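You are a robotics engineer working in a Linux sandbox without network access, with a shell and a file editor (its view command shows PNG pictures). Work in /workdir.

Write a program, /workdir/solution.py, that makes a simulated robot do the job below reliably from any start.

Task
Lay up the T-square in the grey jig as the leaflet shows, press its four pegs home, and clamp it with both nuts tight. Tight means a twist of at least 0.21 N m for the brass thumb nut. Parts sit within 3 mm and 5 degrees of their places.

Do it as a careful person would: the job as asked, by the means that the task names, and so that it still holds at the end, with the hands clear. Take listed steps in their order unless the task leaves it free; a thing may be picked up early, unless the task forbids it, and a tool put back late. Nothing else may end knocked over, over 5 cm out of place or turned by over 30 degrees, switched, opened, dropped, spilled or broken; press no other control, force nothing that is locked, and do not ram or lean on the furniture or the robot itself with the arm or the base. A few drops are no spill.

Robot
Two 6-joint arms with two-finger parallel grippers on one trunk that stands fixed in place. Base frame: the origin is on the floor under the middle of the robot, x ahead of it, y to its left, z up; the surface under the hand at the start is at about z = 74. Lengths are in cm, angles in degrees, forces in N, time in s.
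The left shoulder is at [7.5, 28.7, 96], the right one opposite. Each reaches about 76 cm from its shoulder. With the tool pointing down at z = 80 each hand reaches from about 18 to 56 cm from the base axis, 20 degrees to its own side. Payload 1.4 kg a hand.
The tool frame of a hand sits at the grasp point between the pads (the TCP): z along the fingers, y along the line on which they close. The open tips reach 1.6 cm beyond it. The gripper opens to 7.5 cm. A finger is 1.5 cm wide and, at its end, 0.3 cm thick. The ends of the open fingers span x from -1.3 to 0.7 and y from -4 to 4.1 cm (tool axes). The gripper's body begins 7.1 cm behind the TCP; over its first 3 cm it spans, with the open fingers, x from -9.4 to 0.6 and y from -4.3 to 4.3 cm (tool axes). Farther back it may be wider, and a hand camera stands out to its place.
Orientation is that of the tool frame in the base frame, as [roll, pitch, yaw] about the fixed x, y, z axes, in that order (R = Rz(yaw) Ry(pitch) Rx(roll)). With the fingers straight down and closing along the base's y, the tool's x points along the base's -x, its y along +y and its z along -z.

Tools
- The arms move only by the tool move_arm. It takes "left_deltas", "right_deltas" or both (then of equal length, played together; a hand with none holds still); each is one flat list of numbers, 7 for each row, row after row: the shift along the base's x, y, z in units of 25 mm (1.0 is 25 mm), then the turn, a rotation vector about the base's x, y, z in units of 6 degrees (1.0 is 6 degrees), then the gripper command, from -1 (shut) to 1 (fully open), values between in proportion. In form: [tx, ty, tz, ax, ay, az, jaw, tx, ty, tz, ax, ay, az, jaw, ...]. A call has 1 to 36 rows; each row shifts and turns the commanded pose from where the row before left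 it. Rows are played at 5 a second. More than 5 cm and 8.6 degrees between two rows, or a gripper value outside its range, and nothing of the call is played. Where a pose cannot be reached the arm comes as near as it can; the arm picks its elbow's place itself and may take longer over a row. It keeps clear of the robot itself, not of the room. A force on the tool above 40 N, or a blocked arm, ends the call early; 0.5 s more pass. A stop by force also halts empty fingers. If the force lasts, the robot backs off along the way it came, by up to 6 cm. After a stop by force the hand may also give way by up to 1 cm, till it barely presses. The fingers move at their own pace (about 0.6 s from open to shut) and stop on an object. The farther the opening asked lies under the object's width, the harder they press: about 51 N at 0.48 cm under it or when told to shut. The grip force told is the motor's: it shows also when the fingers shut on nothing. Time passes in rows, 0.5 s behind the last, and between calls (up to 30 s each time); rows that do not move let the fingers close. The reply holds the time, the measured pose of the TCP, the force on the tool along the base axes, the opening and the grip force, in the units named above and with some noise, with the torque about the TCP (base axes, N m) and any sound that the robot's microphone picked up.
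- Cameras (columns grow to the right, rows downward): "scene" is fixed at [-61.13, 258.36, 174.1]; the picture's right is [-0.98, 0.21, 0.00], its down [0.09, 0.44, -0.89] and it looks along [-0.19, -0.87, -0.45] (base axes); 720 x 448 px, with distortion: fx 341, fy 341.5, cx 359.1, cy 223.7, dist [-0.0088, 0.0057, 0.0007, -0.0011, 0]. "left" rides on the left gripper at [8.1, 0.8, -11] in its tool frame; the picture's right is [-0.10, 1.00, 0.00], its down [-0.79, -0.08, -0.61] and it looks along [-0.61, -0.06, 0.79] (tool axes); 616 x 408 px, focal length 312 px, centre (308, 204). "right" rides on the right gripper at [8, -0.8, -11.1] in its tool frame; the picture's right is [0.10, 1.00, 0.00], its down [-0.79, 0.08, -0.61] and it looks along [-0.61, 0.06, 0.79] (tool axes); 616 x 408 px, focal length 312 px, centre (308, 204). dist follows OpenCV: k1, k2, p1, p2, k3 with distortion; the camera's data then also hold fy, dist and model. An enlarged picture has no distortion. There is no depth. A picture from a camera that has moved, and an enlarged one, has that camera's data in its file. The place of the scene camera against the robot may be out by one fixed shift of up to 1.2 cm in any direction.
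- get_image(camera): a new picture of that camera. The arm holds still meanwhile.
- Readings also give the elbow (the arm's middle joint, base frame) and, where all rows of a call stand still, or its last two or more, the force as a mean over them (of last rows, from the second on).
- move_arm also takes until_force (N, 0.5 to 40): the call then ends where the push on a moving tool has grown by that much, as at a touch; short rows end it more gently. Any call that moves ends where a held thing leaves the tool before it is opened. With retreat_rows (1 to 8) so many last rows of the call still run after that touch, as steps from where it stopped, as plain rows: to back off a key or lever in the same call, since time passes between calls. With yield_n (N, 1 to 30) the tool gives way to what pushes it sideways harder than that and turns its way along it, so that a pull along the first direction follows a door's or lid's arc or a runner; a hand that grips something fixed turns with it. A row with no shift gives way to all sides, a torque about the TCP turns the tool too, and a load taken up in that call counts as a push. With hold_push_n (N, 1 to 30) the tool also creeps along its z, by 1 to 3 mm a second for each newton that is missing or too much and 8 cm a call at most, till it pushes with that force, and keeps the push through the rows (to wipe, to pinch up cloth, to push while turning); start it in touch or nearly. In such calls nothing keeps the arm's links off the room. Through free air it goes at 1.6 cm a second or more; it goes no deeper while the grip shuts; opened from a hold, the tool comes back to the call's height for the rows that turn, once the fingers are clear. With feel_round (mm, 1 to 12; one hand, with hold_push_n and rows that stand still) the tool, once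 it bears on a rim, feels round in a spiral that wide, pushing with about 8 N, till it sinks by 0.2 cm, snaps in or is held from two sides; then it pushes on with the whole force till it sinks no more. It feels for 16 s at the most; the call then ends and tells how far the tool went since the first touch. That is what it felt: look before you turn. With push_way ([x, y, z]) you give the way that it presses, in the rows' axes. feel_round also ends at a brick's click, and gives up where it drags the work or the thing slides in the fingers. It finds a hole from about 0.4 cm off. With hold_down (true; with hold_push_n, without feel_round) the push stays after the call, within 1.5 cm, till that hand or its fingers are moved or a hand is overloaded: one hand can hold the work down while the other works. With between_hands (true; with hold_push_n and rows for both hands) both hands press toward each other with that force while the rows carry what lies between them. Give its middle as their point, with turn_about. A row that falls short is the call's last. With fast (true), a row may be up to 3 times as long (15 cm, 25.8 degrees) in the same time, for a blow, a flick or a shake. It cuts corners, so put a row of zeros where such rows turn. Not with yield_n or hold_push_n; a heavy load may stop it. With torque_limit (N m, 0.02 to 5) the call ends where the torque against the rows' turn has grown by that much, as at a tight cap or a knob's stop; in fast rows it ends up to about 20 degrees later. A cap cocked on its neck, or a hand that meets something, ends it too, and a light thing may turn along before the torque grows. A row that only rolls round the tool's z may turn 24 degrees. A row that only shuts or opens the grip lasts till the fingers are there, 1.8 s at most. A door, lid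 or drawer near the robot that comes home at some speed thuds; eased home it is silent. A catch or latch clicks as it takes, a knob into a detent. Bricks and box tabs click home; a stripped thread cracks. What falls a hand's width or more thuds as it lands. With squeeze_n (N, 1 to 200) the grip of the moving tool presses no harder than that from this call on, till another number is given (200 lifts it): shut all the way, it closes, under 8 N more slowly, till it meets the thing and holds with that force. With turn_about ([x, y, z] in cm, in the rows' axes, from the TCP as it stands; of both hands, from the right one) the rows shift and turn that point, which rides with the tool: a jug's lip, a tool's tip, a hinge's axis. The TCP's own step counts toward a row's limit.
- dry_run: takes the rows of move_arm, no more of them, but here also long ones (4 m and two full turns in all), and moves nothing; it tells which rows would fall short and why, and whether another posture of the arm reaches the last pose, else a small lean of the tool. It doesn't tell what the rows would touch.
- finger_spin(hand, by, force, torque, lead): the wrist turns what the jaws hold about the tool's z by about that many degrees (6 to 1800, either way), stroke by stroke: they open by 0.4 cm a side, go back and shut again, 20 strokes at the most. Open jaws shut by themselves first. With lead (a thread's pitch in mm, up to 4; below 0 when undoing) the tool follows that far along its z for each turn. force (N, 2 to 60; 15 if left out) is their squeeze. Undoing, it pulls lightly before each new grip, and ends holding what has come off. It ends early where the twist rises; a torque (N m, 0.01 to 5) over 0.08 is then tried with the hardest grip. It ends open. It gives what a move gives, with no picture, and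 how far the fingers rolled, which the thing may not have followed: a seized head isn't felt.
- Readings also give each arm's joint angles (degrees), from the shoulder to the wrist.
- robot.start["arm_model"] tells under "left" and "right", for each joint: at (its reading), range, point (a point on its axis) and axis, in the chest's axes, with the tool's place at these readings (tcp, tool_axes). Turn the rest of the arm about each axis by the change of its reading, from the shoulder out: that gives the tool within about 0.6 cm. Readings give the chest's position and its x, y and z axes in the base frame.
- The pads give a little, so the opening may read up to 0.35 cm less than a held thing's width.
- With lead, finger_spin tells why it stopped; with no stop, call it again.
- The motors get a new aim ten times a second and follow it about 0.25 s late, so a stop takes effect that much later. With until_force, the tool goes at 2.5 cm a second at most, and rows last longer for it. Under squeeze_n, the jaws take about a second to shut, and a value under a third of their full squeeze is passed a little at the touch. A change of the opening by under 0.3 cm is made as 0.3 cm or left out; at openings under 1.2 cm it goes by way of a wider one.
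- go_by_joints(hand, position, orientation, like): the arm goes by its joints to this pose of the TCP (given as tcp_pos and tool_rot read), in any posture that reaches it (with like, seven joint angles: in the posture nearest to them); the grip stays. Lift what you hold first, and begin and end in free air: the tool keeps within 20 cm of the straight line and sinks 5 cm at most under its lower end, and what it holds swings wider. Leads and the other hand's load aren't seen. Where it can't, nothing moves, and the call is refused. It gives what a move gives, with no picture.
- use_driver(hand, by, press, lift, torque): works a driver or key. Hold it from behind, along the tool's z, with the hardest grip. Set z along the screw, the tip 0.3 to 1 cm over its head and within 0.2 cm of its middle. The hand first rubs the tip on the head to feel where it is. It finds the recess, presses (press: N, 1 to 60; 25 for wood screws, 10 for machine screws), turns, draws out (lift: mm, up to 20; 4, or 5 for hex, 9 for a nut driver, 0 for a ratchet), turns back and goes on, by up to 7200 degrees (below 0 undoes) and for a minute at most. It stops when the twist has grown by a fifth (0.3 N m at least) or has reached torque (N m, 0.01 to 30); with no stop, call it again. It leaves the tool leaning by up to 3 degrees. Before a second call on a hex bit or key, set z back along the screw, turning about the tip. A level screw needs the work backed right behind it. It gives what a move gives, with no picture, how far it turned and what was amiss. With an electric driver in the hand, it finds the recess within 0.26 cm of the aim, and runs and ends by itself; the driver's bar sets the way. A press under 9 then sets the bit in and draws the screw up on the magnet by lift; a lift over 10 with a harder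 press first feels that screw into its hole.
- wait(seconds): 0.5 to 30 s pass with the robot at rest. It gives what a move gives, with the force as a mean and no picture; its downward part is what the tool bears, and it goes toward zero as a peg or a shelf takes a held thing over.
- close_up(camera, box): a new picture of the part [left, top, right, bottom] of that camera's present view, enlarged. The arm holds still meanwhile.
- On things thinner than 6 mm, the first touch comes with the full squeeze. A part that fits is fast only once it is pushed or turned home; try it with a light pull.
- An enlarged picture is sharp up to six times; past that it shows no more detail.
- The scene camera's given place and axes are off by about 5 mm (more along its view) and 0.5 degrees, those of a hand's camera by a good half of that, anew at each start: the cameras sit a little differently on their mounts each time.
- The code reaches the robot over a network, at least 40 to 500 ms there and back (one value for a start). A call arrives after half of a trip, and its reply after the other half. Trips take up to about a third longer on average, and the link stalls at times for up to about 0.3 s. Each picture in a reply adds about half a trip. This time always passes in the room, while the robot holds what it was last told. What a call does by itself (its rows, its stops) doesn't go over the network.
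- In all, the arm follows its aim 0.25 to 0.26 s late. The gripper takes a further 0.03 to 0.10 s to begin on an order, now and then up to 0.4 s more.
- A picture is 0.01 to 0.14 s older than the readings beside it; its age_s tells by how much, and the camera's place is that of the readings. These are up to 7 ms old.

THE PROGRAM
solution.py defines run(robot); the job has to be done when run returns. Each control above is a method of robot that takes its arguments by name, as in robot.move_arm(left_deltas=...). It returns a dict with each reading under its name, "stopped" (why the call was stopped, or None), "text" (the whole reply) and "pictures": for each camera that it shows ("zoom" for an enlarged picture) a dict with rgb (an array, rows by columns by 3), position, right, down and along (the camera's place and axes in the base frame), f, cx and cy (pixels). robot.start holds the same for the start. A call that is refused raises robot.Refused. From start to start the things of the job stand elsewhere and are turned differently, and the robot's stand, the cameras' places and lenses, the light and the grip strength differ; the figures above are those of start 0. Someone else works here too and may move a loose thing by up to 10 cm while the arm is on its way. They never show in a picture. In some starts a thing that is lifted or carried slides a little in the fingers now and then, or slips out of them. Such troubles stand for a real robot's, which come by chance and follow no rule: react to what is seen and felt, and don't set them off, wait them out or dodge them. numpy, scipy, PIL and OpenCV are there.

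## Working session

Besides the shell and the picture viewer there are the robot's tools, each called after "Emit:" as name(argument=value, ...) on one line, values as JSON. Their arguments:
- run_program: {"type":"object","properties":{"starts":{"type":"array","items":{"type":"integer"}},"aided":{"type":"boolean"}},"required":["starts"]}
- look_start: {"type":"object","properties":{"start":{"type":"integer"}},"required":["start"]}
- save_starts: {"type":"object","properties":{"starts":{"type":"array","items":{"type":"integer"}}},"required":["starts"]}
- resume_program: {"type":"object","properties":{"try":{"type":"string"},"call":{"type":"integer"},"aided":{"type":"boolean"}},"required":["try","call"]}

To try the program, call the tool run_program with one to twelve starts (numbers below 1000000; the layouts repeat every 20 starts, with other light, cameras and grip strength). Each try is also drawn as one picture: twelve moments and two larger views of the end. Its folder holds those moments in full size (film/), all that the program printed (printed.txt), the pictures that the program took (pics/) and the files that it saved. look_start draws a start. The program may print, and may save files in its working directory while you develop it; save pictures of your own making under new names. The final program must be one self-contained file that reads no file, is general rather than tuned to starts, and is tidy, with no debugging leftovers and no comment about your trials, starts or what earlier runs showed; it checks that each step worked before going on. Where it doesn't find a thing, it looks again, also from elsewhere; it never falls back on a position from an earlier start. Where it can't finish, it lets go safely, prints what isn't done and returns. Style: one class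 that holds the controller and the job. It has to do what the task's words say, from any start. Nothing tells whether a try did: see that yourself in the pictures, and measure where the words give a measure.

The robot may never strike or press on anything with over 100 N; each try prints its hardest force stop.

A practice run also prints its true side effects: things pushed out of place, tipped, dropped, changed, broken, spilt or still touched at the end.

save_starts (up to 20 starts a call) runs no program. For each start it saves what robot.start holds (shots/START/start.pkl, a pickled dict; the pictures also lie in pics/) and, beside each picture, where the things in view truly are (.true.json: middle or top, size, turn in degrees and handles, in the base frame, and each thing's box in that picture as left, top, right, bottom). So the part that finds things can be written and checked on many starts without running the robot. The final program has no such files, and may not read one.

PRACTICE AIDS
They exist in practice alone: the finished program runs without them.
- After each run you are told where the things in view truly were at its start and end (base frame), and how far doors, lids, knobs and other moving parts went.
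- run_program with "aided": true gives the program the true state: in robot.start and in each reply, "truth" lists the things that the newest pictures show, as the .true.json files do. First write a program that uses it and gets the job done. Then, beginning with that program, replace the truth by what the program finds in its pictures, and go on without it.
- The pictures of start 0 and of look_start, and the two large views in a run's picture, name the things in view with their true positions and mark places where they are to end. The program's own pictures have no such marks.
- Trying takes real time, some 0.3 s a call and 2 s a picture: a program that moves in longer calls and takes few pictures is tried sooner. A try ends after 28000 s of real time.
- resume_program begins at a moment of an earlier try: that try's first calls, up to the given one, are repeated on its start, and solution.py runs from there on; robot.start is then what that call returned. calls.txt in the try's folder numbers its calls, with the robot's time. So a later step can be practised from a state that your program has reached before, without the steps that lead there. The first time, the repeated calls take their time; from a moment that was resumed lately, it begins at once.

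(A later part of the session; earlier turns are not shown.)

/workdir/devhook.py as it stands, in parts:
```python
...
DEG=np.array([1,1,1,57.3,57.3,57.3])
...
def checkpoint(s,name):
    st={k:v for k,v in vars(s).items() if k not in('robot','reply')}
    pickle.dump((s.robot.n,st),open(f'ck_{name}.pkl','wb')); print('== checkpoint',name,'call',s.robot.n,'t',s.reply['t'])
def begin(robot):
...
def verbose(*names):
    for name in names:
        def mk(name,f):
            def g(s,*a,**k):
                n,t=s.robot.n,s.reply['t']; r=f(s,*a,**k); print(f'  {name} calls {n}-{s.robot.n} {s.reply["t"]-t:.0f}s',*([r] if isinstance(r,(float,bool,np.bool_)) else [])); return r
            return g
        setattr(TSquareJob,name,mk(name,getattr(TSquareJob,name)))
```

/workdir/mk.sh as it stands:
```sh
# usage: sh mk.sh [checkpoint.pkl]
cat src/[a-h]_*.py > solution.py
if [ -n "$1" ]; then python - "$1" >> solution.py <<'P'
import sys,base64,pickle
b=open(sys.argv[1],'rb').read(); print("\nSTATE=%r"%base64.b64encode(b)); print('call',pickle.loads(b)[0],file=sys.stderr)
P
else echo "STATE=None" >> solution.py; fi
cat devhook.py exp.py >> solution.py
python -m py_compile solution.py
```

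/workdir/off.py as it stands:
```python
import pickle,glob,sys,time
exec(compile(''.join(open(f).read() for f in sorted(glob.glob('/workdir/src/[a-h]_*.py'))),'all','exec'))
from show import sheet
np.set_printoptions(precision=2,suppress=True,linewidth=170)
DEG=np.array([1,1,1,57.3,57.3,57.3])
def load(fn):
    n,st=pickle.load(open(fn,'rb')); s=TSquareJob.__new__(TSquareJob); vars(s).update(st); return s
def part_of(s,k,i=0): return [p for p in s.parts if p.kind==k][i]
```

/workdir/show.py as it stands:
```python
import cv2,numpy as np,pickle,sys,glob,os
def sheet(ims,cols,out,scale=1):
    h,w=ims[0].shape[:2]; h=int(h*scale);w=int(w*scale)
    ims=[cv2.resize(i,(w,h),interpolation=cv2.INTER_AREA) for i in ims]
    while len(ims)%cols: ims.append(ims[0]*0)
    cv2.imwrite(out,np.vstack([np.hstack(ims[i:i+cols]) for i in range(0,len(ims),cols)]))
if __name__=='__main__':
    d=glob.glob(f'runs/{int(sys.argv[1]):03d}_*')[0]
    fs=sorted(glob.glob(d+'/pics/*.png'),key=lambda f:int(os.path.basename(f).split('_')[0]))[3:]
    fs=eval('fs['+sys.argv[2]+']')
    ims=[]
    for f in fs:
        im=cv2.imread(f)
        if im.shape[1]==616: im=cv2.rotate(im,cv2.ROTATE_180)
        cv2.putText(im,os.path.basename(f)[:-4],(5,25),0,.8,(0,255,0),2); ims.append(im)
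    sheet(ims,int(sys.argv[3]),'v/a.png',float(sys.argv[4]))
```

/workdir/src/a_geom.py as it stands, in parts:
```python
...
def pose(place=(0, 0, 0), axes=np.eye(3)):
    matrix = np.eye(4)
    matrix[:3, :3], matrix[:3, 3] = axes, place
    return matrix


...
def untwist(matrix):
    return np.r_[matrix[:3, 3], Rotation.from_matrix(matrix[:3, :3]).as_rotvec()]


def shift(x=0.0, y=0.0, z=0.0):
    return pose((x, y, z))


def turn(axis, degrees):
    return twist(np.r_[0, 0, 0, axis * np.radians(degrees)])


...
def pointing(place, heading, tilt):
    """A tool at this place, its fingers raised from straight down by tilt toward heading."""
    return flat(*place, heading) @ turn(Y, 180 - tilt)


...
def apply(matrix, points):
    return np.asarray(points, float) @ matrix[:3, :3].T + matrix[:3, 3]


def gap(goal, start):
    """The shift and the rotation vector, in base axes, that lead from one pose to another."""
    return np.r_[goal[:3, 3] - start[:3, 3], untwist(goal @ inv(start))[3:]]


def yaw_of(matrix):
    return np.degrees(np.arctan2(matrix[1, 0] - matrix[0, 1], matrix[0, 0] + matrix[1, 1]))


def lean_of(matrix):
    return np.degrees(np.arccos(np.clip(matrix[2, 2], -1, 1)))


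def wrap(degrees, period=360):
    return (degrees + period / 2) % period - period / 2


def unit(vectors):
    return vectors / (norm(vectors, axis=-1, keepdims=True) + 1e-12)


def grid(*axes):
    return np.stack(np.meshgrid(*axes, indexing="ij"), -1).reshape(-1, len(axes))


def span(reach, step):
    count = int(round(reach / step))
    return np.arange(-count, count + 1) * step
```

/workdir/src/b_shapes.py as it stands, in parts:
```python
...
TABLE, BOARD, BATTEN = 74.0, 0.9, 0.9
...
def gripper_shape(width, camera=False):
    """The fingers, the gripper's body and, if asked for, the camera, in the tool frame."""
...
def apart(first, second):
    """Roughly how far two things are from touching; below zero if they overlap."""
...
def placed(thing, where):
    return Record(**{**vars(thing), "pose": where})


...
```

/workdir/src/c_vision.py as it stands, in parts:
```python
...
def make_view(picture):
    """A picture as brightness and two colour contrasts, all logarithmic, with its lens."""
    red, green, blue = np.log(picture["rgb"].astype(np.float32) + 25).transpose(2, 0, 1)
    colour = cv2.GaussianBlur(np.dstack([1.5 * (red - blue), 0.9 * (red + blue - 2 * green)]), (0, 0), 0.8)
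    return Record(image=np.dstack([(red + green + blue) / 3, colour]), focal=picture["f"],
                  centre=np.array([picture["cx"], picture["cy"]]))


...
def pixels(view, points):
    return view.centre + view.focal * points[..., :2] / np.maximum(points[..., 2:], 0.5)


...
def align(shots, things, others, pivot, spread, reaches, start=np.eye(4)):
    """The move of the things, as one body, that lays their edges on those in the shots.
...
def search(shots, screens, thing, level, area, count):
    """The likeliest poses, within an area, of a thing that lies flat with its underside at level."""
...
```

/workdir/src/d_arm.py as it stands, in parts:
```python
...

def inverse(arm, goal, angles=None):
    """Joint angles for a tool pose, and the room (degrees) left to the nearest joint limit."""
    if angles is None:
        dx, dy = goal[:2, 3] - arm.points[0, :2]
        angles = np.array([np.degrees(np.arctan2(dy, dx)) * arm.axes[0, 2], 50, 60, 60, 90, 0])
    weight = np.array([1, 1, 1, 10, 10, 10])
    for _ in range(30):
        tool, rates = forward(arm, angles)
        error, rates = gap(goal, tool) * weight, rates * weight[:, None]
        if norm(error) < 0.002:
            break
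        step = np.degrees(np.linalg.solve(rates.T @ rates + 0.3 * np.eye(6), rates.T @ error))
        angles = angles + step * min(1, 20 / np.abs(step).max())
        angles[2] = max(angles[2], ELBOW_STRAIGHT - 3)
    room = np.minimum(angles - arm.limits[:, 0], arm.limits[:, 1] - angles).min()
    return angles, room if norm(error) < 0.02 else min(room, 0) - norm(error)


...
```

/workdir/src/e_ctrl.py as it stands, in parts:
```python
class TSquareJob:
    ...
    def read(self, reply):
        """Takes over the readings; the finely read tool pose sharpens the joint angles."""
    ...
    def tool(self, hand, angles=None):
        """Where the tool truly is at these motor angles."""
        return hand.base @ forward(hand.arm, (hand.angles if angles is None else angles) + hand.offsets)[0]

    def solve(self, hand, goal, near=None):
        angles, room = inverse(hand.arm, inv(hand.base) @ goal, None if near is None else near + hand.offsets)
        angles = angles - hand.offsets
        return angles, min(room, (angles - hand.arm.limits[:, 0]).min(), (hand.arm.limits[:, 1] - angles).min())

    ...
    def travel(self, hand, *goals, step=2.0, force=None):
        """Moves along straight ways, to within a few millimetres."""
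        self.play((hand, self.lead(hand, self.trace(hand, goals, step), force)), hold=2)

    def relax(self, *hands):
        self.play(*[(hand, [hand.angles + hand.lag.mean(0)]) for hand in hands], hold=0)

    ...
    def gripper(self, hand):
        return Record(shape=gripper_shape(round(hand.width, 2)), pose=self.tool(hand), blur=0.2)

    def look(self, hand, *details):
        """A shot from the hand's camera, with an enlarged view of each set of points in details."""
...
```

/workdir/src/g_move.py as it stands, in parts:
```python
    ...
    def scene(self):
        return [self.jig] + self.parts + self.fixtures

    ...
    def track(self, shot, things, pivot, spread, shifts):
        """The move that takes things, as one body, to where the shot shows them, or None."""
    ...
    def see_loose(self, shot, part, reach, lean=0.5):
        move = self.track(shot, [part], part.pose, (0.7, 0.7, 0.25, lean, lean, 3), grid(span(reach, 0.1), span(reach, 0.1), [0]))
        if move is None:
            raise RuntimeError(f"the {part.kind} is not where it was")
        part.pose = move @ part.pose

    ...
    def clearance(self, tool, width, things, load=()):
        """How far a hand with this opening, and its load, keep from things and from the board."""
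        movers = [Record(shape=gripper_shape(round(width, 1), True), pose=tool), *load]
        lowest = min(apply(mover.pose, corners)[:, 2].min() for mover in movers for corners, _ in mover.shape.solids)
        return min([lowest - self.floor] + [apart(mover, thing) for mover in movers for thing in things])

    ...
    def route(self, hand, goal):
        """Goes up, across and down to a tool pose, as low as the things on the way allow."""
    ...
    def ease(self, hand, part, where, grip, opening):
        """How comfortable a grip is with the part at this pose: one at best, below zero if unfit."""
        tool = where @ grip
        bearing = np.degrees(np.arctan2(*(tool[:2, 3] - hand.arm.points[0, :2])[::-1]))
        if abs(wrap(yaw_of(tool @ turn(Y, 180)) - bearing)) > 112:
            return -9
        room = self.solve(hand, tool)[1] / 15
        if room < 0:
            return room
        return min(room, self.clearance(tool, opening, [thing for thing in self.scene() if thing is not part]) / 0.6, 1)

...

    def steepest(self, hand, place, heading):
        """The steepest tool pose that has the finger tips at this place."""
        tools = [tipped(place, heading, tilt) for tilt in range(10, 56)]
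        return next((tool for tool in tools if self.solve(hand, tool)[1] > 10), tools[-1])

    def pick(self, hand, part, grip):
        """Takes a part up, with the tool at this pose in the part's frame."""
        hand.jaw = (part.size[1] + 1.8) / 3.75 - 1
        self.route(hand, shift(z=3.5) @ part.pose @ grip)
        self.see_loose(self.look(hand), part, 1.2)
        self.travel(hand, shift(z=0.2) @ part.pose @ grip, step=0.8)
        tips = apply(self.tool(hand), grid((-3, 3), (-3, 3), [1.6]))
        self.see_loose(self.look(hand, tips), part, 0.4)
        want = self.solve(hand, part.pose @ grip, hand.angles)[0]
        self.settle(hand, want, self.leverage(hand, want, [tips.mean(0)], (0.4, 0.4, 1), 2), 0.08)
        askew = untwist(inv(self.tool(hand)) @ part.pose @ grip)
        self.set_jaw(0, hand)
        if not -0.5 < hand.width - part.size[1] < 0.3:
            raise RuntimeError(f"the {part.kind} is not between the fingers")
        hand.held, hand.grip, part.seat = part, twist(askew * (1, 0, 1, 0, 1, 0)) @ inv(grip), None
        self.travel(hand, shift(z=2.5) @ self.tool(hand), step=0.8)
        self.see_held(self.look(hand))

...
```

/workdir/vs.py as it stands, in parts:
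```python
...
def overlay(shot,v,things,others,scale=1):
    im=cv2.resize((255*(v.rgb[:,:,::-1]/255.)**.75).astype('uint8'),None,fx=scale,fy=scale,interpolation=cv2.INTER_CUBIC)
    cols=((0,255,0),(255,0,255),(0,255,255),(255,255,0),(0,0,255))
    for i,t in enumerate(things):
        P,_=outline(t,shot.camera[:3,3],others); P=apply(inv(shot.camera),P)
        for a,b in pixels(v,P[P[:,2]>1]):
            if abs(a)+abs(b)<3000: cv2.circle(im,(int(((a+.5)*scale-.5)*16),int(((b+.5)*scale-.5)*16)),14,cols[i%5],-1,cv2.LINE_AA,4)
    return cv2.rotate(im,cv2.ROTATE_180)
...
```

Emit:
resume_program(try="015_start7", call=80)

```text
start 7: the program ran to its end; ended at 160 s after 10 calls; force stops 0; side effects: ts jig was pushed out of place; picture: runs/016_start7/film.png
truly, at the start (base frame, cm): dark head cheek middle [54.5, 24.0, 76.3], turned -90.0 degrees; long stem middle [70.9, -6.5, 76.0], turned -90.0 degrees; red head cheek middle [54.5, 32.0, 76.1], turned -90.0 degrees; clamping bar middle [57.5, 16.2, 76.4], turned -90.0 degrees; filler block middle [67.5, -29.0, 76.0], turned -90.0 degrees; filler block middle [67.5, -37.0, 76.0], turned -90.0 degrees; brass thumb nut middle [49.5, -29.0, 75.6], turned -90.0 degrees; brass thumb nut middle [49.5, -37.0, 75.6], turned -90.0 degrees; birch peg middle [58.0, -27.5, 76.3], turned -90.0 degrees; birch peg middle [58.0, -32.0, 76.3], turned -90.0 degrees; birch peg middle [58.0, -36.5, 76.3], turned -90.0 degrees; birch peg middle [58.0, -41.0, 76.3], turned -90.0 degrees; squaring jig middle [54.3, -6.5, 78.4], turned -90.0 degrees; square board middle [58.5, -5.0, 74.9], turned -90.0 degrees
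truly, at the end (base frame, cm): dark head cheek middle [48.0, 4.9, 78.0], turned -94.0 degrees; long stem middle [69.9, -6.5, 75.7], turned -110.0 degrees; red head cheek middle [54.5, 32.0, 76.1], turned -90.0 degrees; clamping bar middle [57.5, 16.2, 76.4], turned -90.0 degrees; filler block middle [67.5, -29.0, 76.0], turned -90.0 degrees; birch peg middle [58.0, -27.5, 76.3], turned -90.0 degrees; square board middle [58.5, -5.0, 74.9], turned -90.0 degrees; squaring jig middle [47.2, -6.6, 78.4], turned -94.0 degrees; square leaflet middle [85.9, -0.2, 87.3], turned -90.0 degrees
[[ -0.66  -0.14   0.74  73.34]
 [ -0.09   0.99   0.1  -21.36]
 [ -0.74   0.    -0.67  77.11]
 [  0.     0.     0.     1.  ]] 0.6500000000000057
  route calls 80-81 6s
   see 82 r stem met 0.74 [ 0.14 -0.47  0.26  0.95  0.2  -1.22] sd [0.04 0.21 0.07]
[-3.8 -0.9  1.1] [ 0.05 -0.01  0.16  0.   -0.33 -0.27]
[-1.8 -1.   0.7] [-0.5  -0.14 -0.74 -0.48  1.05 -0.12]
== checkpoint raked call 89 t 159.1
   see 90 r stem met 0.56 [ 0.   -1.83  0.41 -0.92  0.55  0.08] sd [0.12 0.11 0.11]
[[ 0.44 -0.9  -0.01 70.04]
 [ 0.9   0.44 -0.02 -8.93]
 [ 0.02 -0.    1.   76.16]
 [ 0.    0.    0.    1.  ]]
```

```bash
cd /workdir && python show.py 16 -4: 2 0.9
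```

```text
(no output)
```

View /workdir/v/a.png

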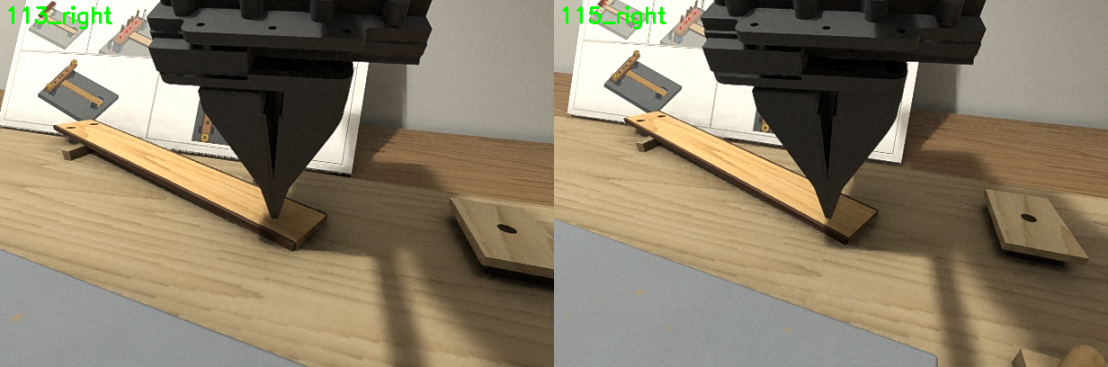

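```bash
cd /workdir && ls runs/016_start7/pics | head -20; python - <<'E'
import cv2,glob
from show import sheet
fs=sorted(glob.glob('/workdir/runs/016_start7/pics/*right.png'))[-5:]
sheet([cv2.rotate(cv2.imread(f),cv2.ROTATE_180) for f in fs],3,'/workdir/v/a.png',0.9)
E
```

```text
106_right.json
106_right.png
108_right.json
108_right.png
110_right.json
110_right.png
113_right.json
113_right.png
115_right.json
115_right.png
```

View /workdir/v/a.png

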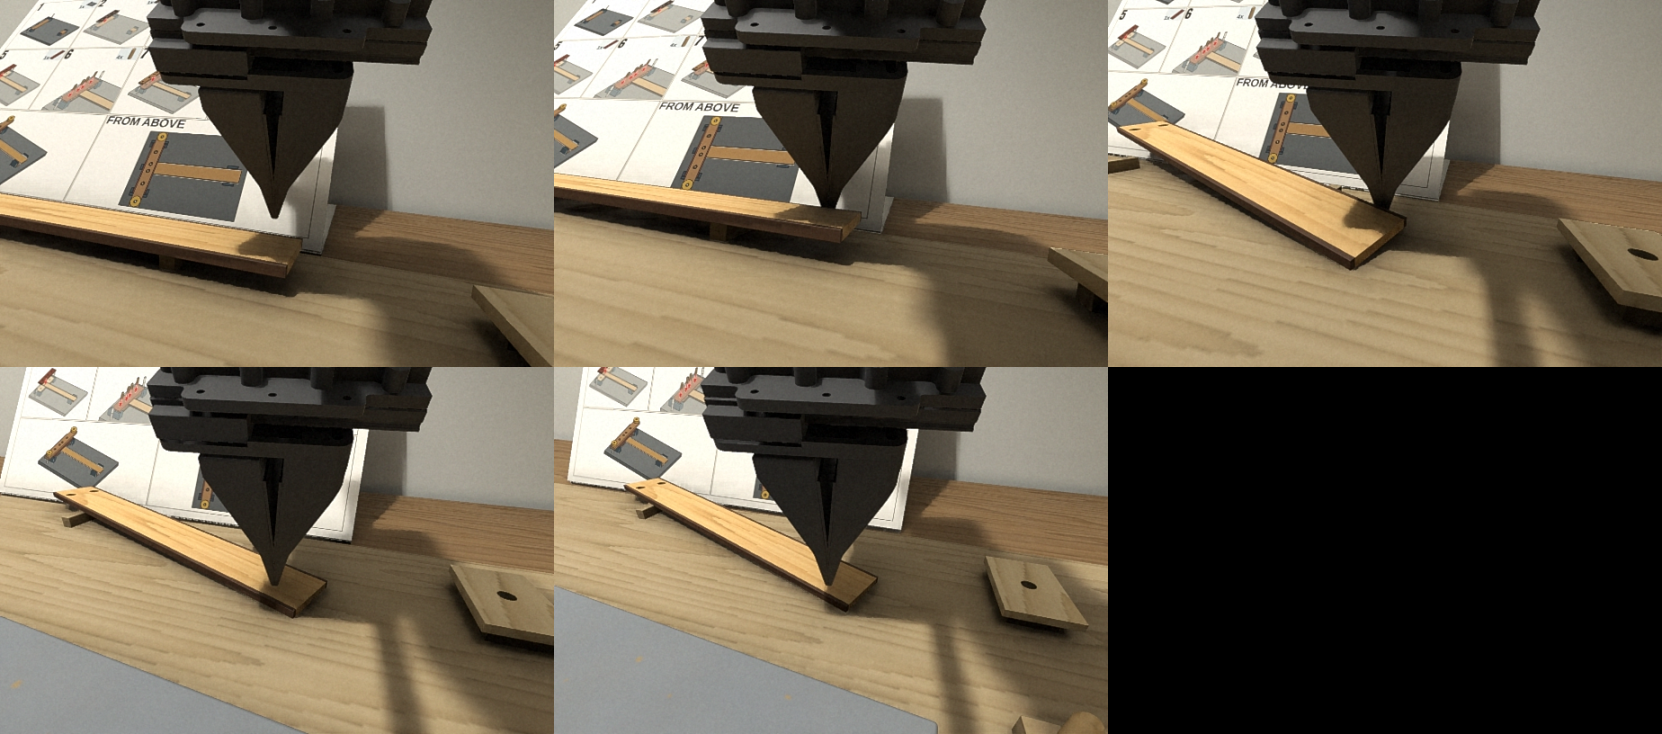

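```bash
cd /workdir && python - <<'E'
p='src/g_move.py'; s=open(p).read()
i=s.index('    def steepest('); j=s.index('    def pick(')
s=s[:i]+'''    def hook(self, hand, place, heading):
        """The steepest pose of the shut hand, its flat side down, that has the finger tips at this place."""
        tools = [pointing(place, heading, tilt) @ turn(Z, -90) @ shift(0, -0.3, -1.6) for tilt in range(15, 60)]
        return next((tool for tool in tools if self.solve(hand, tool)[1] > 10), tools[-1])

'''+s[j:]
open(p,'w').write(s)
E
cat > exp.py <<'E'
verbose('settle','pick','line_up','lower','slide_jig','route')
def run(robot):
    s=begin(robot); L,R=s.hands
    st=s.parts[0]; R.jaw=-1
    def hook(sw,out,z):
        p=apply(st.pose@shift(8.4,0,0)@turn(Z,-sw)@shift(-8.4,0,0),[-6,-1.9-out,0]); p[2]=st.pose[2,3]+z
        return s.hook(R,p,5)
    first=hook(0,1.5,-0.6); print(first, s.clearance(first,0,s.scene()),s.solve(R,first))
    s.route(R,shift(z=3)@first); s.see_loose(s.look(R),st,1.2)
    first=hook(0,1.5,-0.6)
    s.travel(R,first,step=0.8); print(R.force,gap(first,s.tool(R))*DEG); s.look(R)
    s.travel(R,hook(5,1.0,-0.6),hook(10,0.7,-0.6),step=0.4); s.look(R)
    last=hook(22,0.3,-0.6)
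    s.travel(R,last,step=0.4); print(R.force,gap(last,s.tool(R))*DEG); s.look(R)
    s.travel(R,shift(0.8,0,0.5)@s.tool(R),shift(0,0,4)@s.tool(R),step=1)
    st.pose=st.pose@shift(8.4,0,0)@turn(Z,-22)@turn(Y,-2.3)@shift(-8.4,0,0)
    s.see_loose(s.look(R),st,2,1.5); print(st.pose)
    checkpoint(s,'raked')
E
sh mk.sh runs/015_start7/ck_dark.pkl
cat > last.py <<'E'
import cv2,glob,sys,os
from show import sheet
d=sorted(glob.glob('/workdir/runs/*'))[-1] if sys.argv[1]=='-' else glob.glob(f'/workdir/runs/*{sys.argv[1]}*')[0]
fs=[f for f in sorted(glob.glob(d+'/pics/*.png'),key=lambda f:int(os.path.basename(f).split('_')[0])) if 'scene' not in f]
ims=[]
for f in eval('fs['+sys.argv[2]+']'):
    im=cv2.rotate(cv2.imread(f),cv2.ROTATE_180); cv2.putText(im,os.path.basename(f)[:-4],(5,25),0,.8,(0,255,0),2); ims.append(im)
sheet(ims,int(sys.argv[3]),'/workdir/v/a.png',float(sys.argv[4]))
E
```

```text
call 80
```

Emit:
resume_program(try="015_start7", call=80)

```text
start 7: the program ran to its end; ended at 160 s after 10 calls; force stops 0; side effects: ts jig was pushed out of place; picture: runs/017_start7/film.png
truly, at the start (base frame, cm): dark head cheek middle [54.5, 24.0, 76.3], turned -90.0 degrees; long stem middle [70.9, -6.5, 76.0], turned -90.0 degrees; red head cheek middle [54.5, 32.0, 76.1], turned -90.0 degrees; clamping bar middle [57.5, 16.2, 76.4], turned -90.0 degrees; filler block middle [67.5, -29.0, 76.0], turned -90.0 degrees; filler block middle [67.5, -37.0, 76.0], turned -90.0 degrees; brass thumb nut middle [49.5, -29.0, 75.6], turned -90.0 degrees; brass thumb nut middle [49.5, -37.0, 75.6], turned -90.0 degrees; birch peg middle [58.0, -27.5, 76.3], turned -90.0 degrees; birch peg middle [58.0, -32.0, 76.3], turned -90.0 degrees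; birch peg middle [58.0, -36.5, 76.3], turned -90.0 degrees; birch peg middle [58.0, -41.0, 76.3], turned -90.0 degrees; squaring jig middle [54.3, -6.5, 78.4], turned -90.0 degrees; square board middle [58.5, -5.0, 74.9], turned -90.0 degrees
truly, at the end (base frame, cm): dark head cheek middle [48.0, 4.9, 78.0], turned -94.0 degrees; long stem middle [67.3, -6.3, 75.7], turned -104.0 degrees; red head cheek middle [54.5, 32.0, 76.1], turned -90.0 degrees; clamping bar middle [57.5, 16.2, 76.4], turned -90.0 degrees; filler block middle [67.5, -29.0, 76.0], turned -90.0 degrees; filler block middle [67.5, -37.0, 76.0], turned -90.0 degrees; birch peg middle [58.0, -41.0, 76.3], turned -90.0 degrees; square board middle [58.5, -5.0, 74.9], turned -90.0 degrees; square leaflet middle [85.9, -0.2, 87.3], turned -90.0 degrees; squaring jig middle [47.2, -6.6, 78.4], turned -94.0 degrees
[[  0.09  -0.7    0.7   73.67]
 [ -1.    -0.06   0.06 -15.35]
 [ -0.    -0.71  -0.71  76.54]
 [  0.     0.     0.     1.  ]] -0.05141636992071308 (array([ 20.41,  85.8 ,  28.2 ,  20.55,  99.17, -80.46]), np.float64(10.195992347873457))
  route calls 80-81 6s
   see 82 r stem met 0.85 [ 0.08 -0.5  -0.37  0.03 -0.28 -0.68] sd [0.02 0.04 0.1 ]
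[1.5 0.3 1.9] [-0.3  -0.02 -0.38  0.08  0.93 -0.25]
[ 0.8 -0.6  0.5] [-0.81 -0.11 -0.8  -0.21  1.97 -0.18]
   see 90 r stem met 0.38 [-0.4   0.08 -0.05 -0.06 -0.38  3.64] sd [0.03 0.05 0.18]
[[ 0.36 -0.93 -0.02 68.56]
 [ 0.93  0.36 -0.05 -8.65]
 [ 0.05 -0.    1.   75.04]
 [ 0.    0.    0.    1.  ]]
== checkpoint raked call 90 t 159.6
```

```bash
cd /workdir && python last.py - -5: 3 0.75
```

```text
(no output)
```

View /workdir/v/a.png

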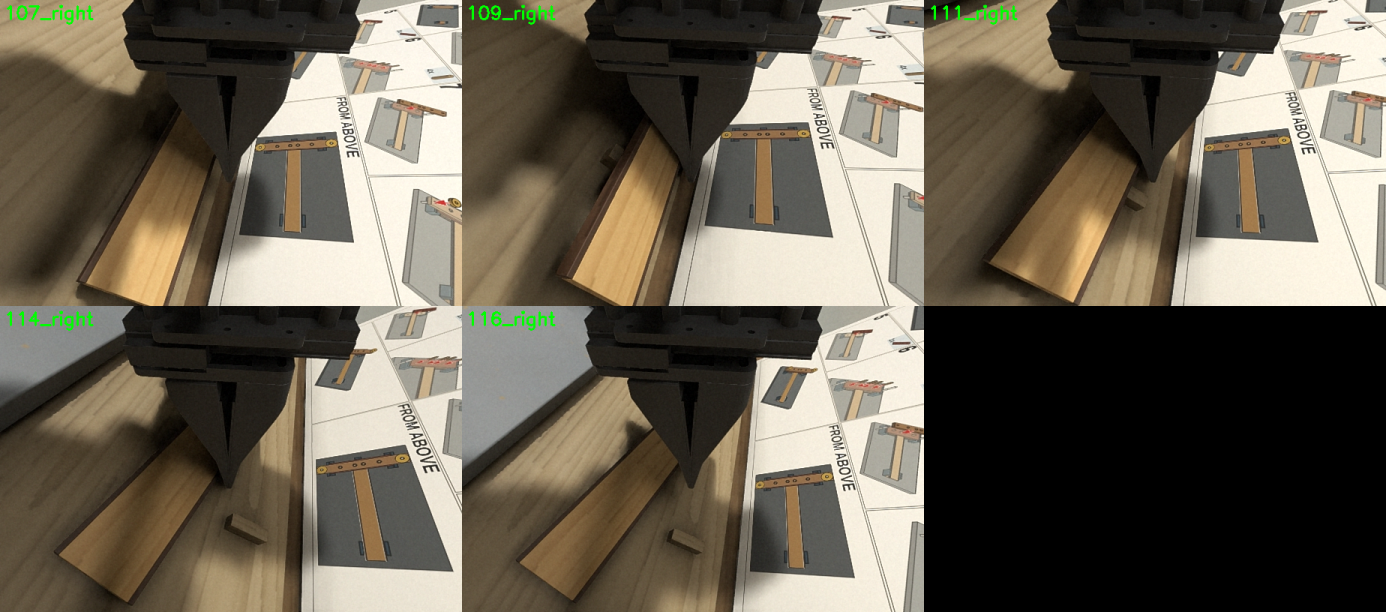

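```bash
cd /workdir && python - <<'E'
p='src/g_move.py'; s=open(p).read()
i=s.index('    def hook('); j=s.index('    def pick(')
s=s[:i]+'''    def steepest(self, hand, place, heading, offset=shift(-0.66, 0, -1.6)):
        """The steepest tool pose within reach that lies by offset from a place: at first its finger tips."""
        tools = [pointing(place, heading, tilt) @ offset for tilt in range(10, 56)]
        return next((tool for tool in tools if self.solve(hand, tool)[1] > 10), tools[-1])

    def seek(self, hand, part):
        """Looks for a part round the place where it was, from one side after another."""
        others, shots = [thing for thing in self.scene() if thing is not part], []
        middle = np.r_[part.pose[:2, 3], self.floor]
        area = np.c_[middle[:2], middle[:2]] + np.array([-1, 1]) * (12 + part.size[0] / 2)
        for aside, distance in ((0, 16), (-35, 18), (35, 18)):
            self.route(hand, self.steepest(hand, middle, bearing(hand.arm, middle) + aside, shift(1.5, 0, -distance)))
            shots.append(self.look(hand))
            for merit, where in search(shots, others, part, self.floor + BATTEN / 2, area, 1):
                move, met, _ = align(shots[-1:], [placed(part, where)], others + [shots[-1].gripper], where,
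                                     (1, 1, 0.5, 3, 2, 3), (5, 4, 3, 3, 2, 2, 1.5, 1.5, 1))
                print("   seek", merit, met, (move @ where)[:3, 3], untwist(move @ where)[3:] * 57.3)
                if merit > 0.5 and met > 0.6:
                    part.pose = move @ where
                    return
        raise RuntimeError(f"the {part.kind} was not found")

    def drag(self, hand, start, goal, push):
        """Presses the shut finger tips on something at one tool pose and draws it to another."""
        self.travel(hand, start, step=0.6, force=-push * Z)
        for pull in (0.5, 1.0, 1.5):
            miss = (goal - self.tool(hand))[:3, 3] * (1, 1, 0)
            if norm(miss) > 0.25:
                self.travel(hand, goal, step=0.4, force=push * (pull * 0.6 * unit(miss) - Z))
        self.relax(hand)
        self.travel(hand, shift(z=3) @ self.tool(hand), step=1)

'''+s[j:]
s=s.replace('''        bearing = np.degrees(np.arctan2(*(tool[:2, 3] - hand.arm.points[0, :2])[::-1]))
        if abs(wrap(yaw_of(tool @ turn(Y, 180)) - bearing)) > 112:''','''        if abs(wrap(yaw_of(tool @ turn(Y, 180)) - bearing(hand.arm, tool[:3, 3]))) > 112:''')
open(p,'w').write(s)
p='src/d_arm.py'; s=open(p).read()
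s=s.replace('''def inverse(''','''def bearing(arm, place):
    """The direction from the shoulder to a place."""
    return np.degrees(np.arctan2(place[1] - arm.points[0, 1], place[0] - arm.points[0, 0]))


def inverse(''')
s=s.replace('''        dx, dy = goal[:2, 3] - arm.points[0, :2]
        angles = np.array([np.degrees(np.arctan2(dy, dx)) * arm.axes[0, 2], 50, 60, 60, 90, 0])''','''        angles = np.array([bearing(arm, goal[:3, 3]) * arm.axes[0, 2], 50, 60, 60, 90, 0])''')
open(p,'w').write(s)
E
cat > exp.py <<'E'
verbose('settle','pick','line_up','lower','slide_jig','route')
def run(robot):
    s=begin(robot); L,R=s.hands
    st=s.parts[0]; R.jaw=-1
    def hook(sw,out,z):
        p=apply(st.pose@shift(8.4,0,0)@turn(Z,-sw)@shift(-8.4,0,0),[-11.5,-1.9-out,0]); p[2]=apply(st.pose,[-11.5,0,z])[2]
        return s.steepest(R,p,8)
    first=hook(0,1.3,-0.2)
    s.route(R,shift(z=3)@first); s.see_loose(s.look(R),st,1.2)
    first=hook(0,1.3,-0.2)
    s.travel(R,first,step=0.8); print(R.force,gap(first,s.tool(R))*DEG); s.look(R)
    s.travel(R,hook(4,0.8,-0.2),hook(8,0.6,-0.2),step=0.4); s.look(R)
    last=hook(13,0.4,-0.2)
    s.travel(R,last,step=0.4); print(R.force,gap(last,s.tool(R))*DEG); s.look(R)
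    s.travel(R,shift(0.5,0,0.5)@s.tool(R),shift(0,0,4)@s.tool(R),step=1)
    s.seek(R,st)
    checkpoint(s,'hooked')
    tail=apply(st.pose,[-12,0,.5]); now=yaw_of(st.pose)
    sw=now-68
    goal=apply(st.pose@shift(8.4,0,0)@turn(Z,-sw)@shift(-8.4,0,0),[-12,0,.5]); goal[2]=tail[2]; print(tail,goal)
    first=s.steepest(R,tail,10+sw/2); s.route(R,shift(z=2.5)@first); s.see_loose(s.look(R),st,1.2,1)
    first=s.steepest(R,apply(st.pose,[-12,0,.5]),10+sw/2)
    s.drag(R,first,s.steepest(R,goal,10-sw/2),2.5); s.look(R)
    s.seek(R,st)
    checkpoint(s,'raked')
E
sh mk.sh runs/015_start7/ck_dark.pkl
```

```text
call 80
```

Emit:
resume_program(try="015_start7", call=80)

```text
start 7: the program ran to its end; ended at 177 s after 20 calls; force stops 0; side effects: ts jig was pushed out of place; picture: runs/018_start7/film.png
truly, at the start (base frame, cm): dark head cheek middle [54.5, 24.0, 76.3], turned -90.0 degrees; long stem middle [70.9, -6.5, 76.0], turned -90.0 degrees; red head cheek middle [54.5, 32.0, 76.1], turned -90.0 degrees; clamping bar middle [57.5, 16.2, 76.4], turned -90.0 degrees; filler block middle [67.5, -29.0, 76.0], turned -90.0 degrees; filler block middle [67.5, -37.0, 76.0], turned -90.0 degrees; brass thumb nut middle [49.5, -29.0, 75.6], turned -90.0 degrees; brass thumb nut middle [49.5, -37.0, 75.6], turned -90.0 degrees; birch peg middle [58.0, -27.5, 76.3], turned -90.0 degrees; birch peg middle [58.0, -32.0, 76.3], turned -90.0 degrees; birch peg middle [58.0, -36.5, 76.3], turned -90.0 degrees; birch peg middle [58.0, -41.0, 76.3], turned -90.0 degrees; squaring jig middle [54.3, -6.5, 78.4], turned -90.0 degrees; square board middle [58.5, -5.0, 74.9], turned -90.0 degrees
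truly, at the end (base frame, cm): dark head cheek middle [48.0, 4.9, 78.0], turned -94.0 degrees; long stem middle [70.5, -6.3, 75.7], turned -109.0 degrees; red head cheek middle [54.5, 32.0, 76.1], turned -90.0 degrees; clamping bar middle [57.5, 16.2, 76.4], turned -90.0 degrees; filler block middle [67.5, -29.0, 76.0], turned -90.0 degrees; filler block middle [67.5, -37.0, 76.0], turned -90.0 degrees; square board middle [58.5, -5.0, 74.9], turned -90.0 degrees; squaring jig middle [47.2, -6.6, 78.4], turned -94.0 degrees; square leaflet middle [85.9, -0.2, 87.3], turned -90.0 degrees
  route calls 80-81 6s
   see 82 r stem met 0.87 [ 0.1  -0.59  0.11 -0.71 -0.15 -0.8 ] sd [0.03 0.15 0.08]
[-4.  -0.9  1.3] [-0.01  0.05 -0.07 -0.06 -0.1   0.13]
[ 4.8  0.2 -0.2] [ 0.13  0.06  0.33  0.36 -0.16  0.07]
  route calls 89-90 3s
   seek 0.7967662811279297 0.6562160718352188 [72.28 -8.05 75.  ] [ 3.22 -0.24 65.71]
== checkpoint hooked call 91 t 161.2
[ 67.36 -19.    75.12] [ 68.1  -19.32  75.12]
  route calls 91-92 4s
   see 93 r stem met 0.61 [-1.05  0.09 -0.03 -0.69 -0.2   0.22] sd [0.07 0.08 0.08]
  route calls 98-99 3s
   seek 0.8082141876220703 0.6915229096607439 [72.59 -7.92 74.95] [ 2.63 -1.16 67.29]
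== checkpoint raked call 100 t 177.0
```

```bash
cd /workdir && python last.py - -8: 4 0.62
```

```text
(no output)
```

View /workdir/v/a.png

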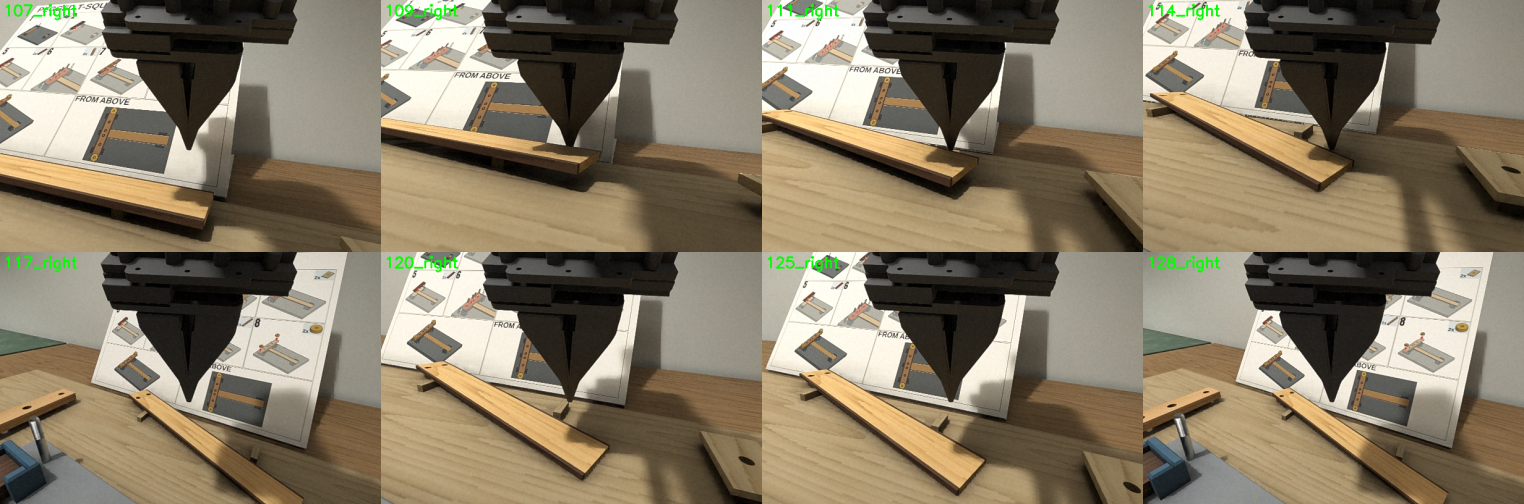

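```bash
cd /workdir && cat > t9.py <<'E'
from off import *
s=load('runs/015_start7/ck_dark.pkl'); L,R=s.hands
st=part_of(s,'stem')
for d in (7.5,9):
  for hd in (10,15,20,25,30,35):
    o=[]
    for pull,out in ((0,1.5),(1,1.5),(2,1.5),(3,1.5)):
        t=s.steepest(R,apply(st.pose,[-14+d,-1.9-out+pull,-0.25]),hd)
        cam=Record(shape=Record(solids=gripper_shape(0,True).solids[1:2],edges=np.zeros((0,13))),pose=t)
        o.append((round(180-lean_of(t)),round(s.solve(R,t)[1]),round(float(apart(cam,s.jig)),1),round(float(apply(t,cam.shape.solids[0][0])[:,2].min()-74.9),1)))
    print(d,hd,o,apart(Record(shape=gripper_shape(0,True),pose=s.steepest(R,apply(st.pose,[-14+d,-3.4,-0.25]),hd)),st))
for off in ((1.5,0,-16),(0,0,-16),(-1.5,0,-16),(-1.5,0,-20)):
    m=np.r_[st.pose[:2,3],74.9]; t=s.steepest(R,m,bearing(R.arm,m),shift(*off)); c=t@R.mount
    print(off,t[:3,3],180-lean_of(t),pixels(Record(centre=np.array([308,204]),focal=312),apply(inv(c)@st.pose,[[-14,0,0],[0,0,0],[14,0,0]])).round().tolist(),pixels(Record(centre=np.array([308,204]),focal=312),apply(inv(R.mount),[0.6,0,1.6])))
E
python t9.py
```

```text
7.5 10 [(51, 10, 0.2, 1.4), (49, 14, 0.3, 1.9), (46, 12, 1.0, 2.6), (44, 15, 1.3, 3.0)] 0.17931569902030464
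7.5 15 [(52, 15, 0.5, 1.2), (49, 14, 0.4, 1.9), (46, 12, 1.0, 2.6), (44, 15, 1.4, 3.0)] 0.12664022619279586
7.5 20 [(52, 13, 0.8, 1.2), (49, 12, 0.4, 1.9), (47, 15, 0.8, 2.4), (44, 13, 1.4, 3.0)] 0.15497001408771338
7.5 25 [(53, 14, 1.0, 1.0), (50, 13, 0.4, 1.7), (47, 12, 0.9, 2.4), (45, 15, 1.1, 2.8)] 0.10318928866862587
7.5 30 [(54, 12, 1.5, 0.7), (51, 13, 0.9, 1.4), (48, 12, 0.7, 2.1), (45, 11, 1.3, 2.8)] 0.1235688778162185
7.5 35 [(55, 9, 2.0, 0.4), (53, 14, 1.4, 1.0), (50, 15, 0.8, 1.7), (47, 14, 0.9, 2.4)] 0.07854533896309013
9 10 [(53, 15, 0.1, 1.0), (50, 14, 0.1, 1.7), (47, 12, 0.7, 2.4), (45, 15, 1.1, 2.8)] 0.12259992968380662
9 15 [(53, 15, 0.2, 1.0), (50, 14, 0.1, 1.7), (47, 12, 0.8, 2.4), (45, 15, 1.1, 2.8)] 0.13139358299459908
9 20 [(53, 13, 0.7, 1.0), (50, 12, 0.1, 1.7), (47, 11, 0.8, 2.4), (45, 14, 1.1, 2.8)] 0.1257171570774689
9 25 [(54, 14, 0.9, 0.7), (51, 14, 0.4, 1.4), (48, 13, 0.6, 2.1), (45, 11, 1.1, 2.8)] 0.09257701740844754
9 30 [(55, 13, 1.2, 0.4), (52, 14, 0.7, 1.2), (49, 13, 0.4, 1.9), (46, 12, 1.0, 2.6)] 0.0981092498651226
9 35 [(55, 3, 1.9, 0.4), (53, 11, 1.3, 1.0), (50, 11, 0.7, 1.7), (47, 11, 0.8, 2.4)] 0.07874827529143597
(1.5, 0, -16) [ 62.32 -12.05  87.84] 31.0 [[127.0, 52.0], [306.0, 112.0], [428.0, 152.0]] [310.04 166.47]
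(0, 0, -16) [ 63.1  -11.8   88.32] 33.0 [[121.0, 30.0], [307.0, 95.0], [432.0, 138.0]] [310.04 166.47]
(-1.5, 0, -16) [ 63.83 -11.57  88.87] 35.0 [[114.0, 7.0], [309.0, 77.0], [437.0, 123.0]] [310.04 166.47]
(-1.5, 0, -20) [ 62.22 -12.08  92.49] 33.0 [[141.0, -1.0], [309.0, 64.0], [425.0, 109.0]] [310.04 166.47]
```

```bash
cd /workdir && sed -i 's/for aside, distance in ((0, 16), (-35, 18), (35, 18)):/for aside in (0, -35, 35):/; s/shift(1.5, 0, -distance)/shift(5, 0, -18)/' src/g_move.py && cat > exp.py <<'E'
verbose('settle','pick','line_up','lower','slide_jig','route')
def run(robot):
    s=begin(robot); L,R=s.hands
    st=s.parts[0]; R.jaw=-1
    hook=lambda pull:s.steepest(R,apply(st.pose,[-6.5,-3.5+pull,-0.25]),25-3*pull)
    s.route(R,shift(z=3)@hook(0)); shot=s.look(R)
    print(s.track(shot,[st],st.pose,(.3,.3,.1,.3,.3,1),grid(span(1,.1),span(1,.1),[0])))
    s.travel(R,hook(0),step=0.8); print(R.force,gap(hook(0),s.tool(R))*DEG); s.look(R)
    s.travel(R,hook(1),hook(2.5),step=0.4); s.look(R)
    s.travel(R,hook(5.3),step=0.4); print(R.force,gap(hook(5.3),s.tool(R))*DEG); s.look(R)
    s.travel(R,shift(0.5,0,0.5)@s.tool(R),shift(0,0,4)@s.tool(R),step=1)
    s.seek(R,st)
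    checkpoint(s,'hooked')
    tail=apply(st.pose,[-12,0,.5]); now=yaw_of(st.pose)
    sw=now-68
    goal=apply(st.pose@shift(8.4,0,0)@turn(Z,-sw)@shift(-8.4,0,0),[-12,0,.5]); goal[2]=tail[2]; print(tail,goal)
    first=s.steepest(R,tail,10+sw/2); s.route(R,shift(z=2.5)@first); s.see_loose(s.look(R),st,1.2,1)
    first=s.steepest(R,apply(st.pose,[-12,0,.5]),10+sw/2)
    s.drag(R,first,s.steepest(R,goal,10-sw/2),2.5); s.look(R)
    s.seek(R,st)
    checkpoint(s,'raked')
E
sh mk.sh runs/015_start7/ck_dark.pkl
```

```text
call 80
```

Emit:
resume_program(try="015_start7", call=80)

```text
start 7: the program crashed; ended at 170 s after 15 calls; force stops 1, the hardest at 40 N; side effects: ts jig was pushed out of place; ts blade is still touched; picture: runs/019_start7/film.png
truly, at the start (base frame, cm): dark head cheek middle [54.5, 24.0, 76.3], turned -90.0 degrees; long stem middle [70.9, -6.5, 76.0], turned -90.0 degrees; red head cheek middle [54.5, 32.0, 76.1], turned -90.0 degrees; clamping bar middle [57.5, 16.2, 76.4], turned -90.0 degrees; filler block middle [67.5, -29.0, 76.0], turned -90.0 degrees; filler block middle [67.5, -37.0, 76.0], turned -90.0 degrees; brass thumb nut middle [49.5, -29.0, 75.6], turned -90.0 degrees; brass thumb nut middle [49.5, -37.0, 75.6], turned -90.0 degrees; birch peg middle [58.0, -27.5, 76.3], turned -90.0 degrees; birch peg middle [58.0, -32.0, 76.3], turned -90.0 degrees; birch peg middle [58.0, -36.5, 76.3], turned -90.0 degrees; birch peg middle [58.0, -41.0, 76.3], turned -90.0 degrees; squaring jig middle [54.3, -6.5, 78.4], turned -90.0 degrees; square board middle [58.5, -5.0, 74.9], turned -90.0 degrees
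truly, at the end (base frame, cm): dark head cheek middle [48.0, 4.9, 78.0], turned -94.0 degrees; long stem middle [68.7, -6.4, 75.7], turned -107.0 degrees; red head cheek middle [54.5, 32.0, 76.1], turned -90.0 degrees; clamping bar middle [57.5, 16.2, 76.4], turned -90.0 degrees; filler block middle [67.5, -29.0, 76.0], turned -90.0 degrees; filler block middle [67.5, -37.0, 76.0], turned -90.0 degrees; square board middle [58.5, -5.0, 74.9], turned -90.0 degrees; squaring jig middle [47.2, -6.6, 78.4], turned -94.0 degrees; square leaflet middle [85.9, -0.2, 87.3], turned -90.0 degrees
  route calls 80-81 6s
   see 82 r stem met 0.80 [ 0.15 -0.38  0.29  0.3  -0.29 -0.77] sd [0.02 0.06 0.03]
[[ 1.    0.01  0.    0.14]
 [-0.01  1.   -0.01  1.49]
 [-0.01  0.01  1.    0.7 ]
 [ 0.    0.    0.    1.  ]]
[-4.2 -1.2  1.4] [-0.12  0.06 -0.04  0.09  0.45  0.1 ]
[-4.3 -1.8  0.7] [-0.36 -0.09 -0.89 -0.24  0.79 -0.22]
  route calls 89-90 3s
   seek 0.7805441617965698 0.7016188881707665 [70.48 -7.92 74.99] [ 3.8   1.25 69.05]
== checkpoint hooked call 91 t 162.3
[ 66.21 -19.15  75.27] [ 65.86 -19.01  75.27]
  route calls 91-92 5s
   see 93 r stem met 0.60 [ 0.18 -0.61 -0.3  -0.7  -1.27  1.59] sd [0.1  0.12 0.1 ]
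   [stop] 94 stopped in row 4 (right hand): the force on the tool passed its limit at 40 N (the readings are from after the stop); the commanded pose is now the measured one
Traceback (most recent call last):
  File "solution.py", line 1171, in run
    s.drag(R,first,s.steepest(R,goal,10-sw/2),2.5); s.look(R)
    ~~~~~~^^^^^^^^^^^^^^^^^^^^^^^^^^^^^^^^^^^^^^^^
  File "solution.py", line 1033, in drag
    self.travel(hand, start, step=0.6, force=-push * Z)
    ~~~~~~~~~~~^^^^^^^^^^^^^^^^^^^^^^^^^^^^^^^^^^^^^^^^
  File "solution.py", line 718, in travel
    self.play((hand, self.lead(hand, self.trace(hand, goals, step), force)), hold=2)
    ~~~~~~~~~^^^^^^^^^^^^^^^^^^^^^^^^^^^^^^^^^^^^^^^^^^^^^^^^^^^^^^^^^^^^^^^^^^^^^^^
  File "solution.py", line 684, in play
    self.recover([hand for hand, _ in plans])
    ~~~~~~~~~~~~^^^^^^^^^^^^^^^^^^^^^^^^^^^^^
  File "solution.py", line 695, in recover
    raise RuntimeError(f"a move ended early: {reason}")
RuntimeError: a move ended early: stopped in row 4 (right hand): the force on the tool passed its limit at 40 N (the readings are from after the stop); the commanded pose is now the measured one
```

```bash
cd /workdir && python last.py - -8: 4 0.62
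```

```text
(no output)
```

View /workdir/v/a.png

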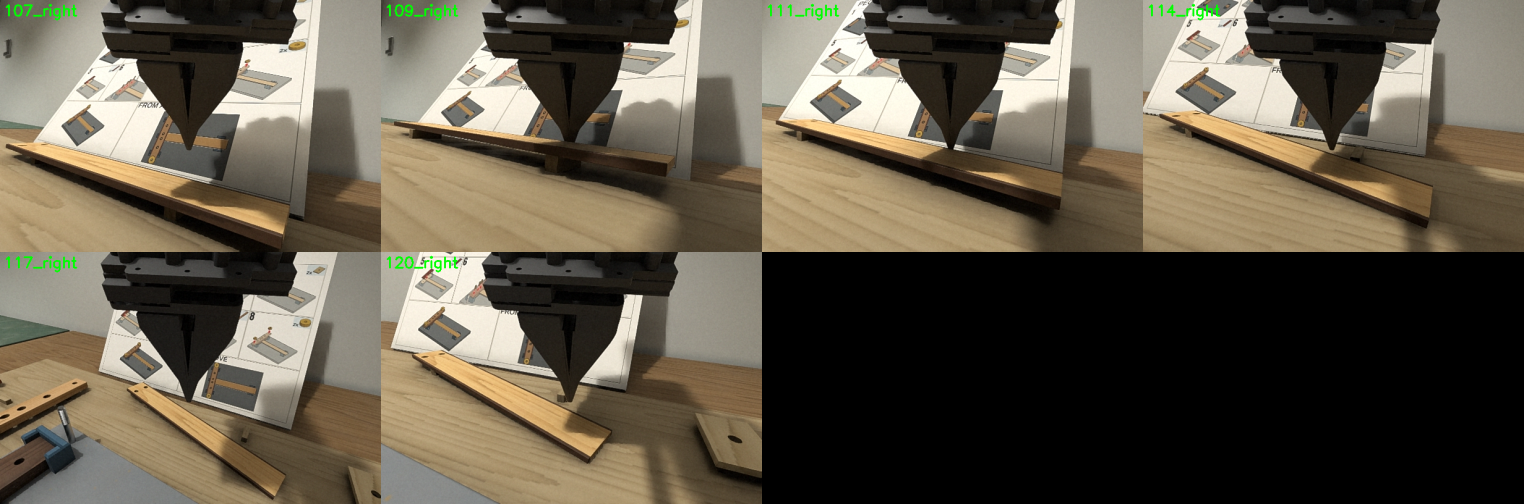

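```bash
cd /workdir && cat > t9.py <<'E'
from vs import *
import json
s=load('runs/019_start7/ck_hooked.pkl'); L,R=s.hands
st=part_of(s,'stem')
rgb=cv2.imread('runs/019_start7/pics/117_right.png')[:,:,::-1].copy(); j=json.load(open('runs/019_start7/pics/117_right.json')); print(j)
v=make_view(dict(rgb=rgb,f=j['f'],cx=j['cx'],cy=j['cy'])); v.rgb=rgb
shot=Record(camera=s.tool(R)@R.mount,views=[v],gripper=s.gripper(R))
print(shot.camera, R.offsets, R.base[:3,3],R.angles)
cv2.imwrite('v/a.png',overlay(shot,v,[st,s.jig,part_of(s,'bar')],s.scene()+[shot.gripper],2.4))
E
python t9.py
```

```text
{'position': [48.19, -15.48, 95.51], 'right': [-0.4177, 0.9077, -0.0401], 'down': [0.392, 0.2198, 0.8933], 'along': [0.8196, 0.3573, -0.4477], 'f': 312.4, 'cx': 308.0, 'cy': 204.0, 'age_s': 0.105}
[[ -0.39   0.42   0.82  48.24]
 [  0.92   0.21   0.33 -17.59]
 [ -0.04   0.88  -0.47  95.87]
 [  0.     0.     0.     1.  ]] [-2.51 -0.24  0.6   0.81 -0.1  -0.35] [0.09 0.13 0.18] [19.97 62.23 32.01 59.99 89.97  0.32]
```

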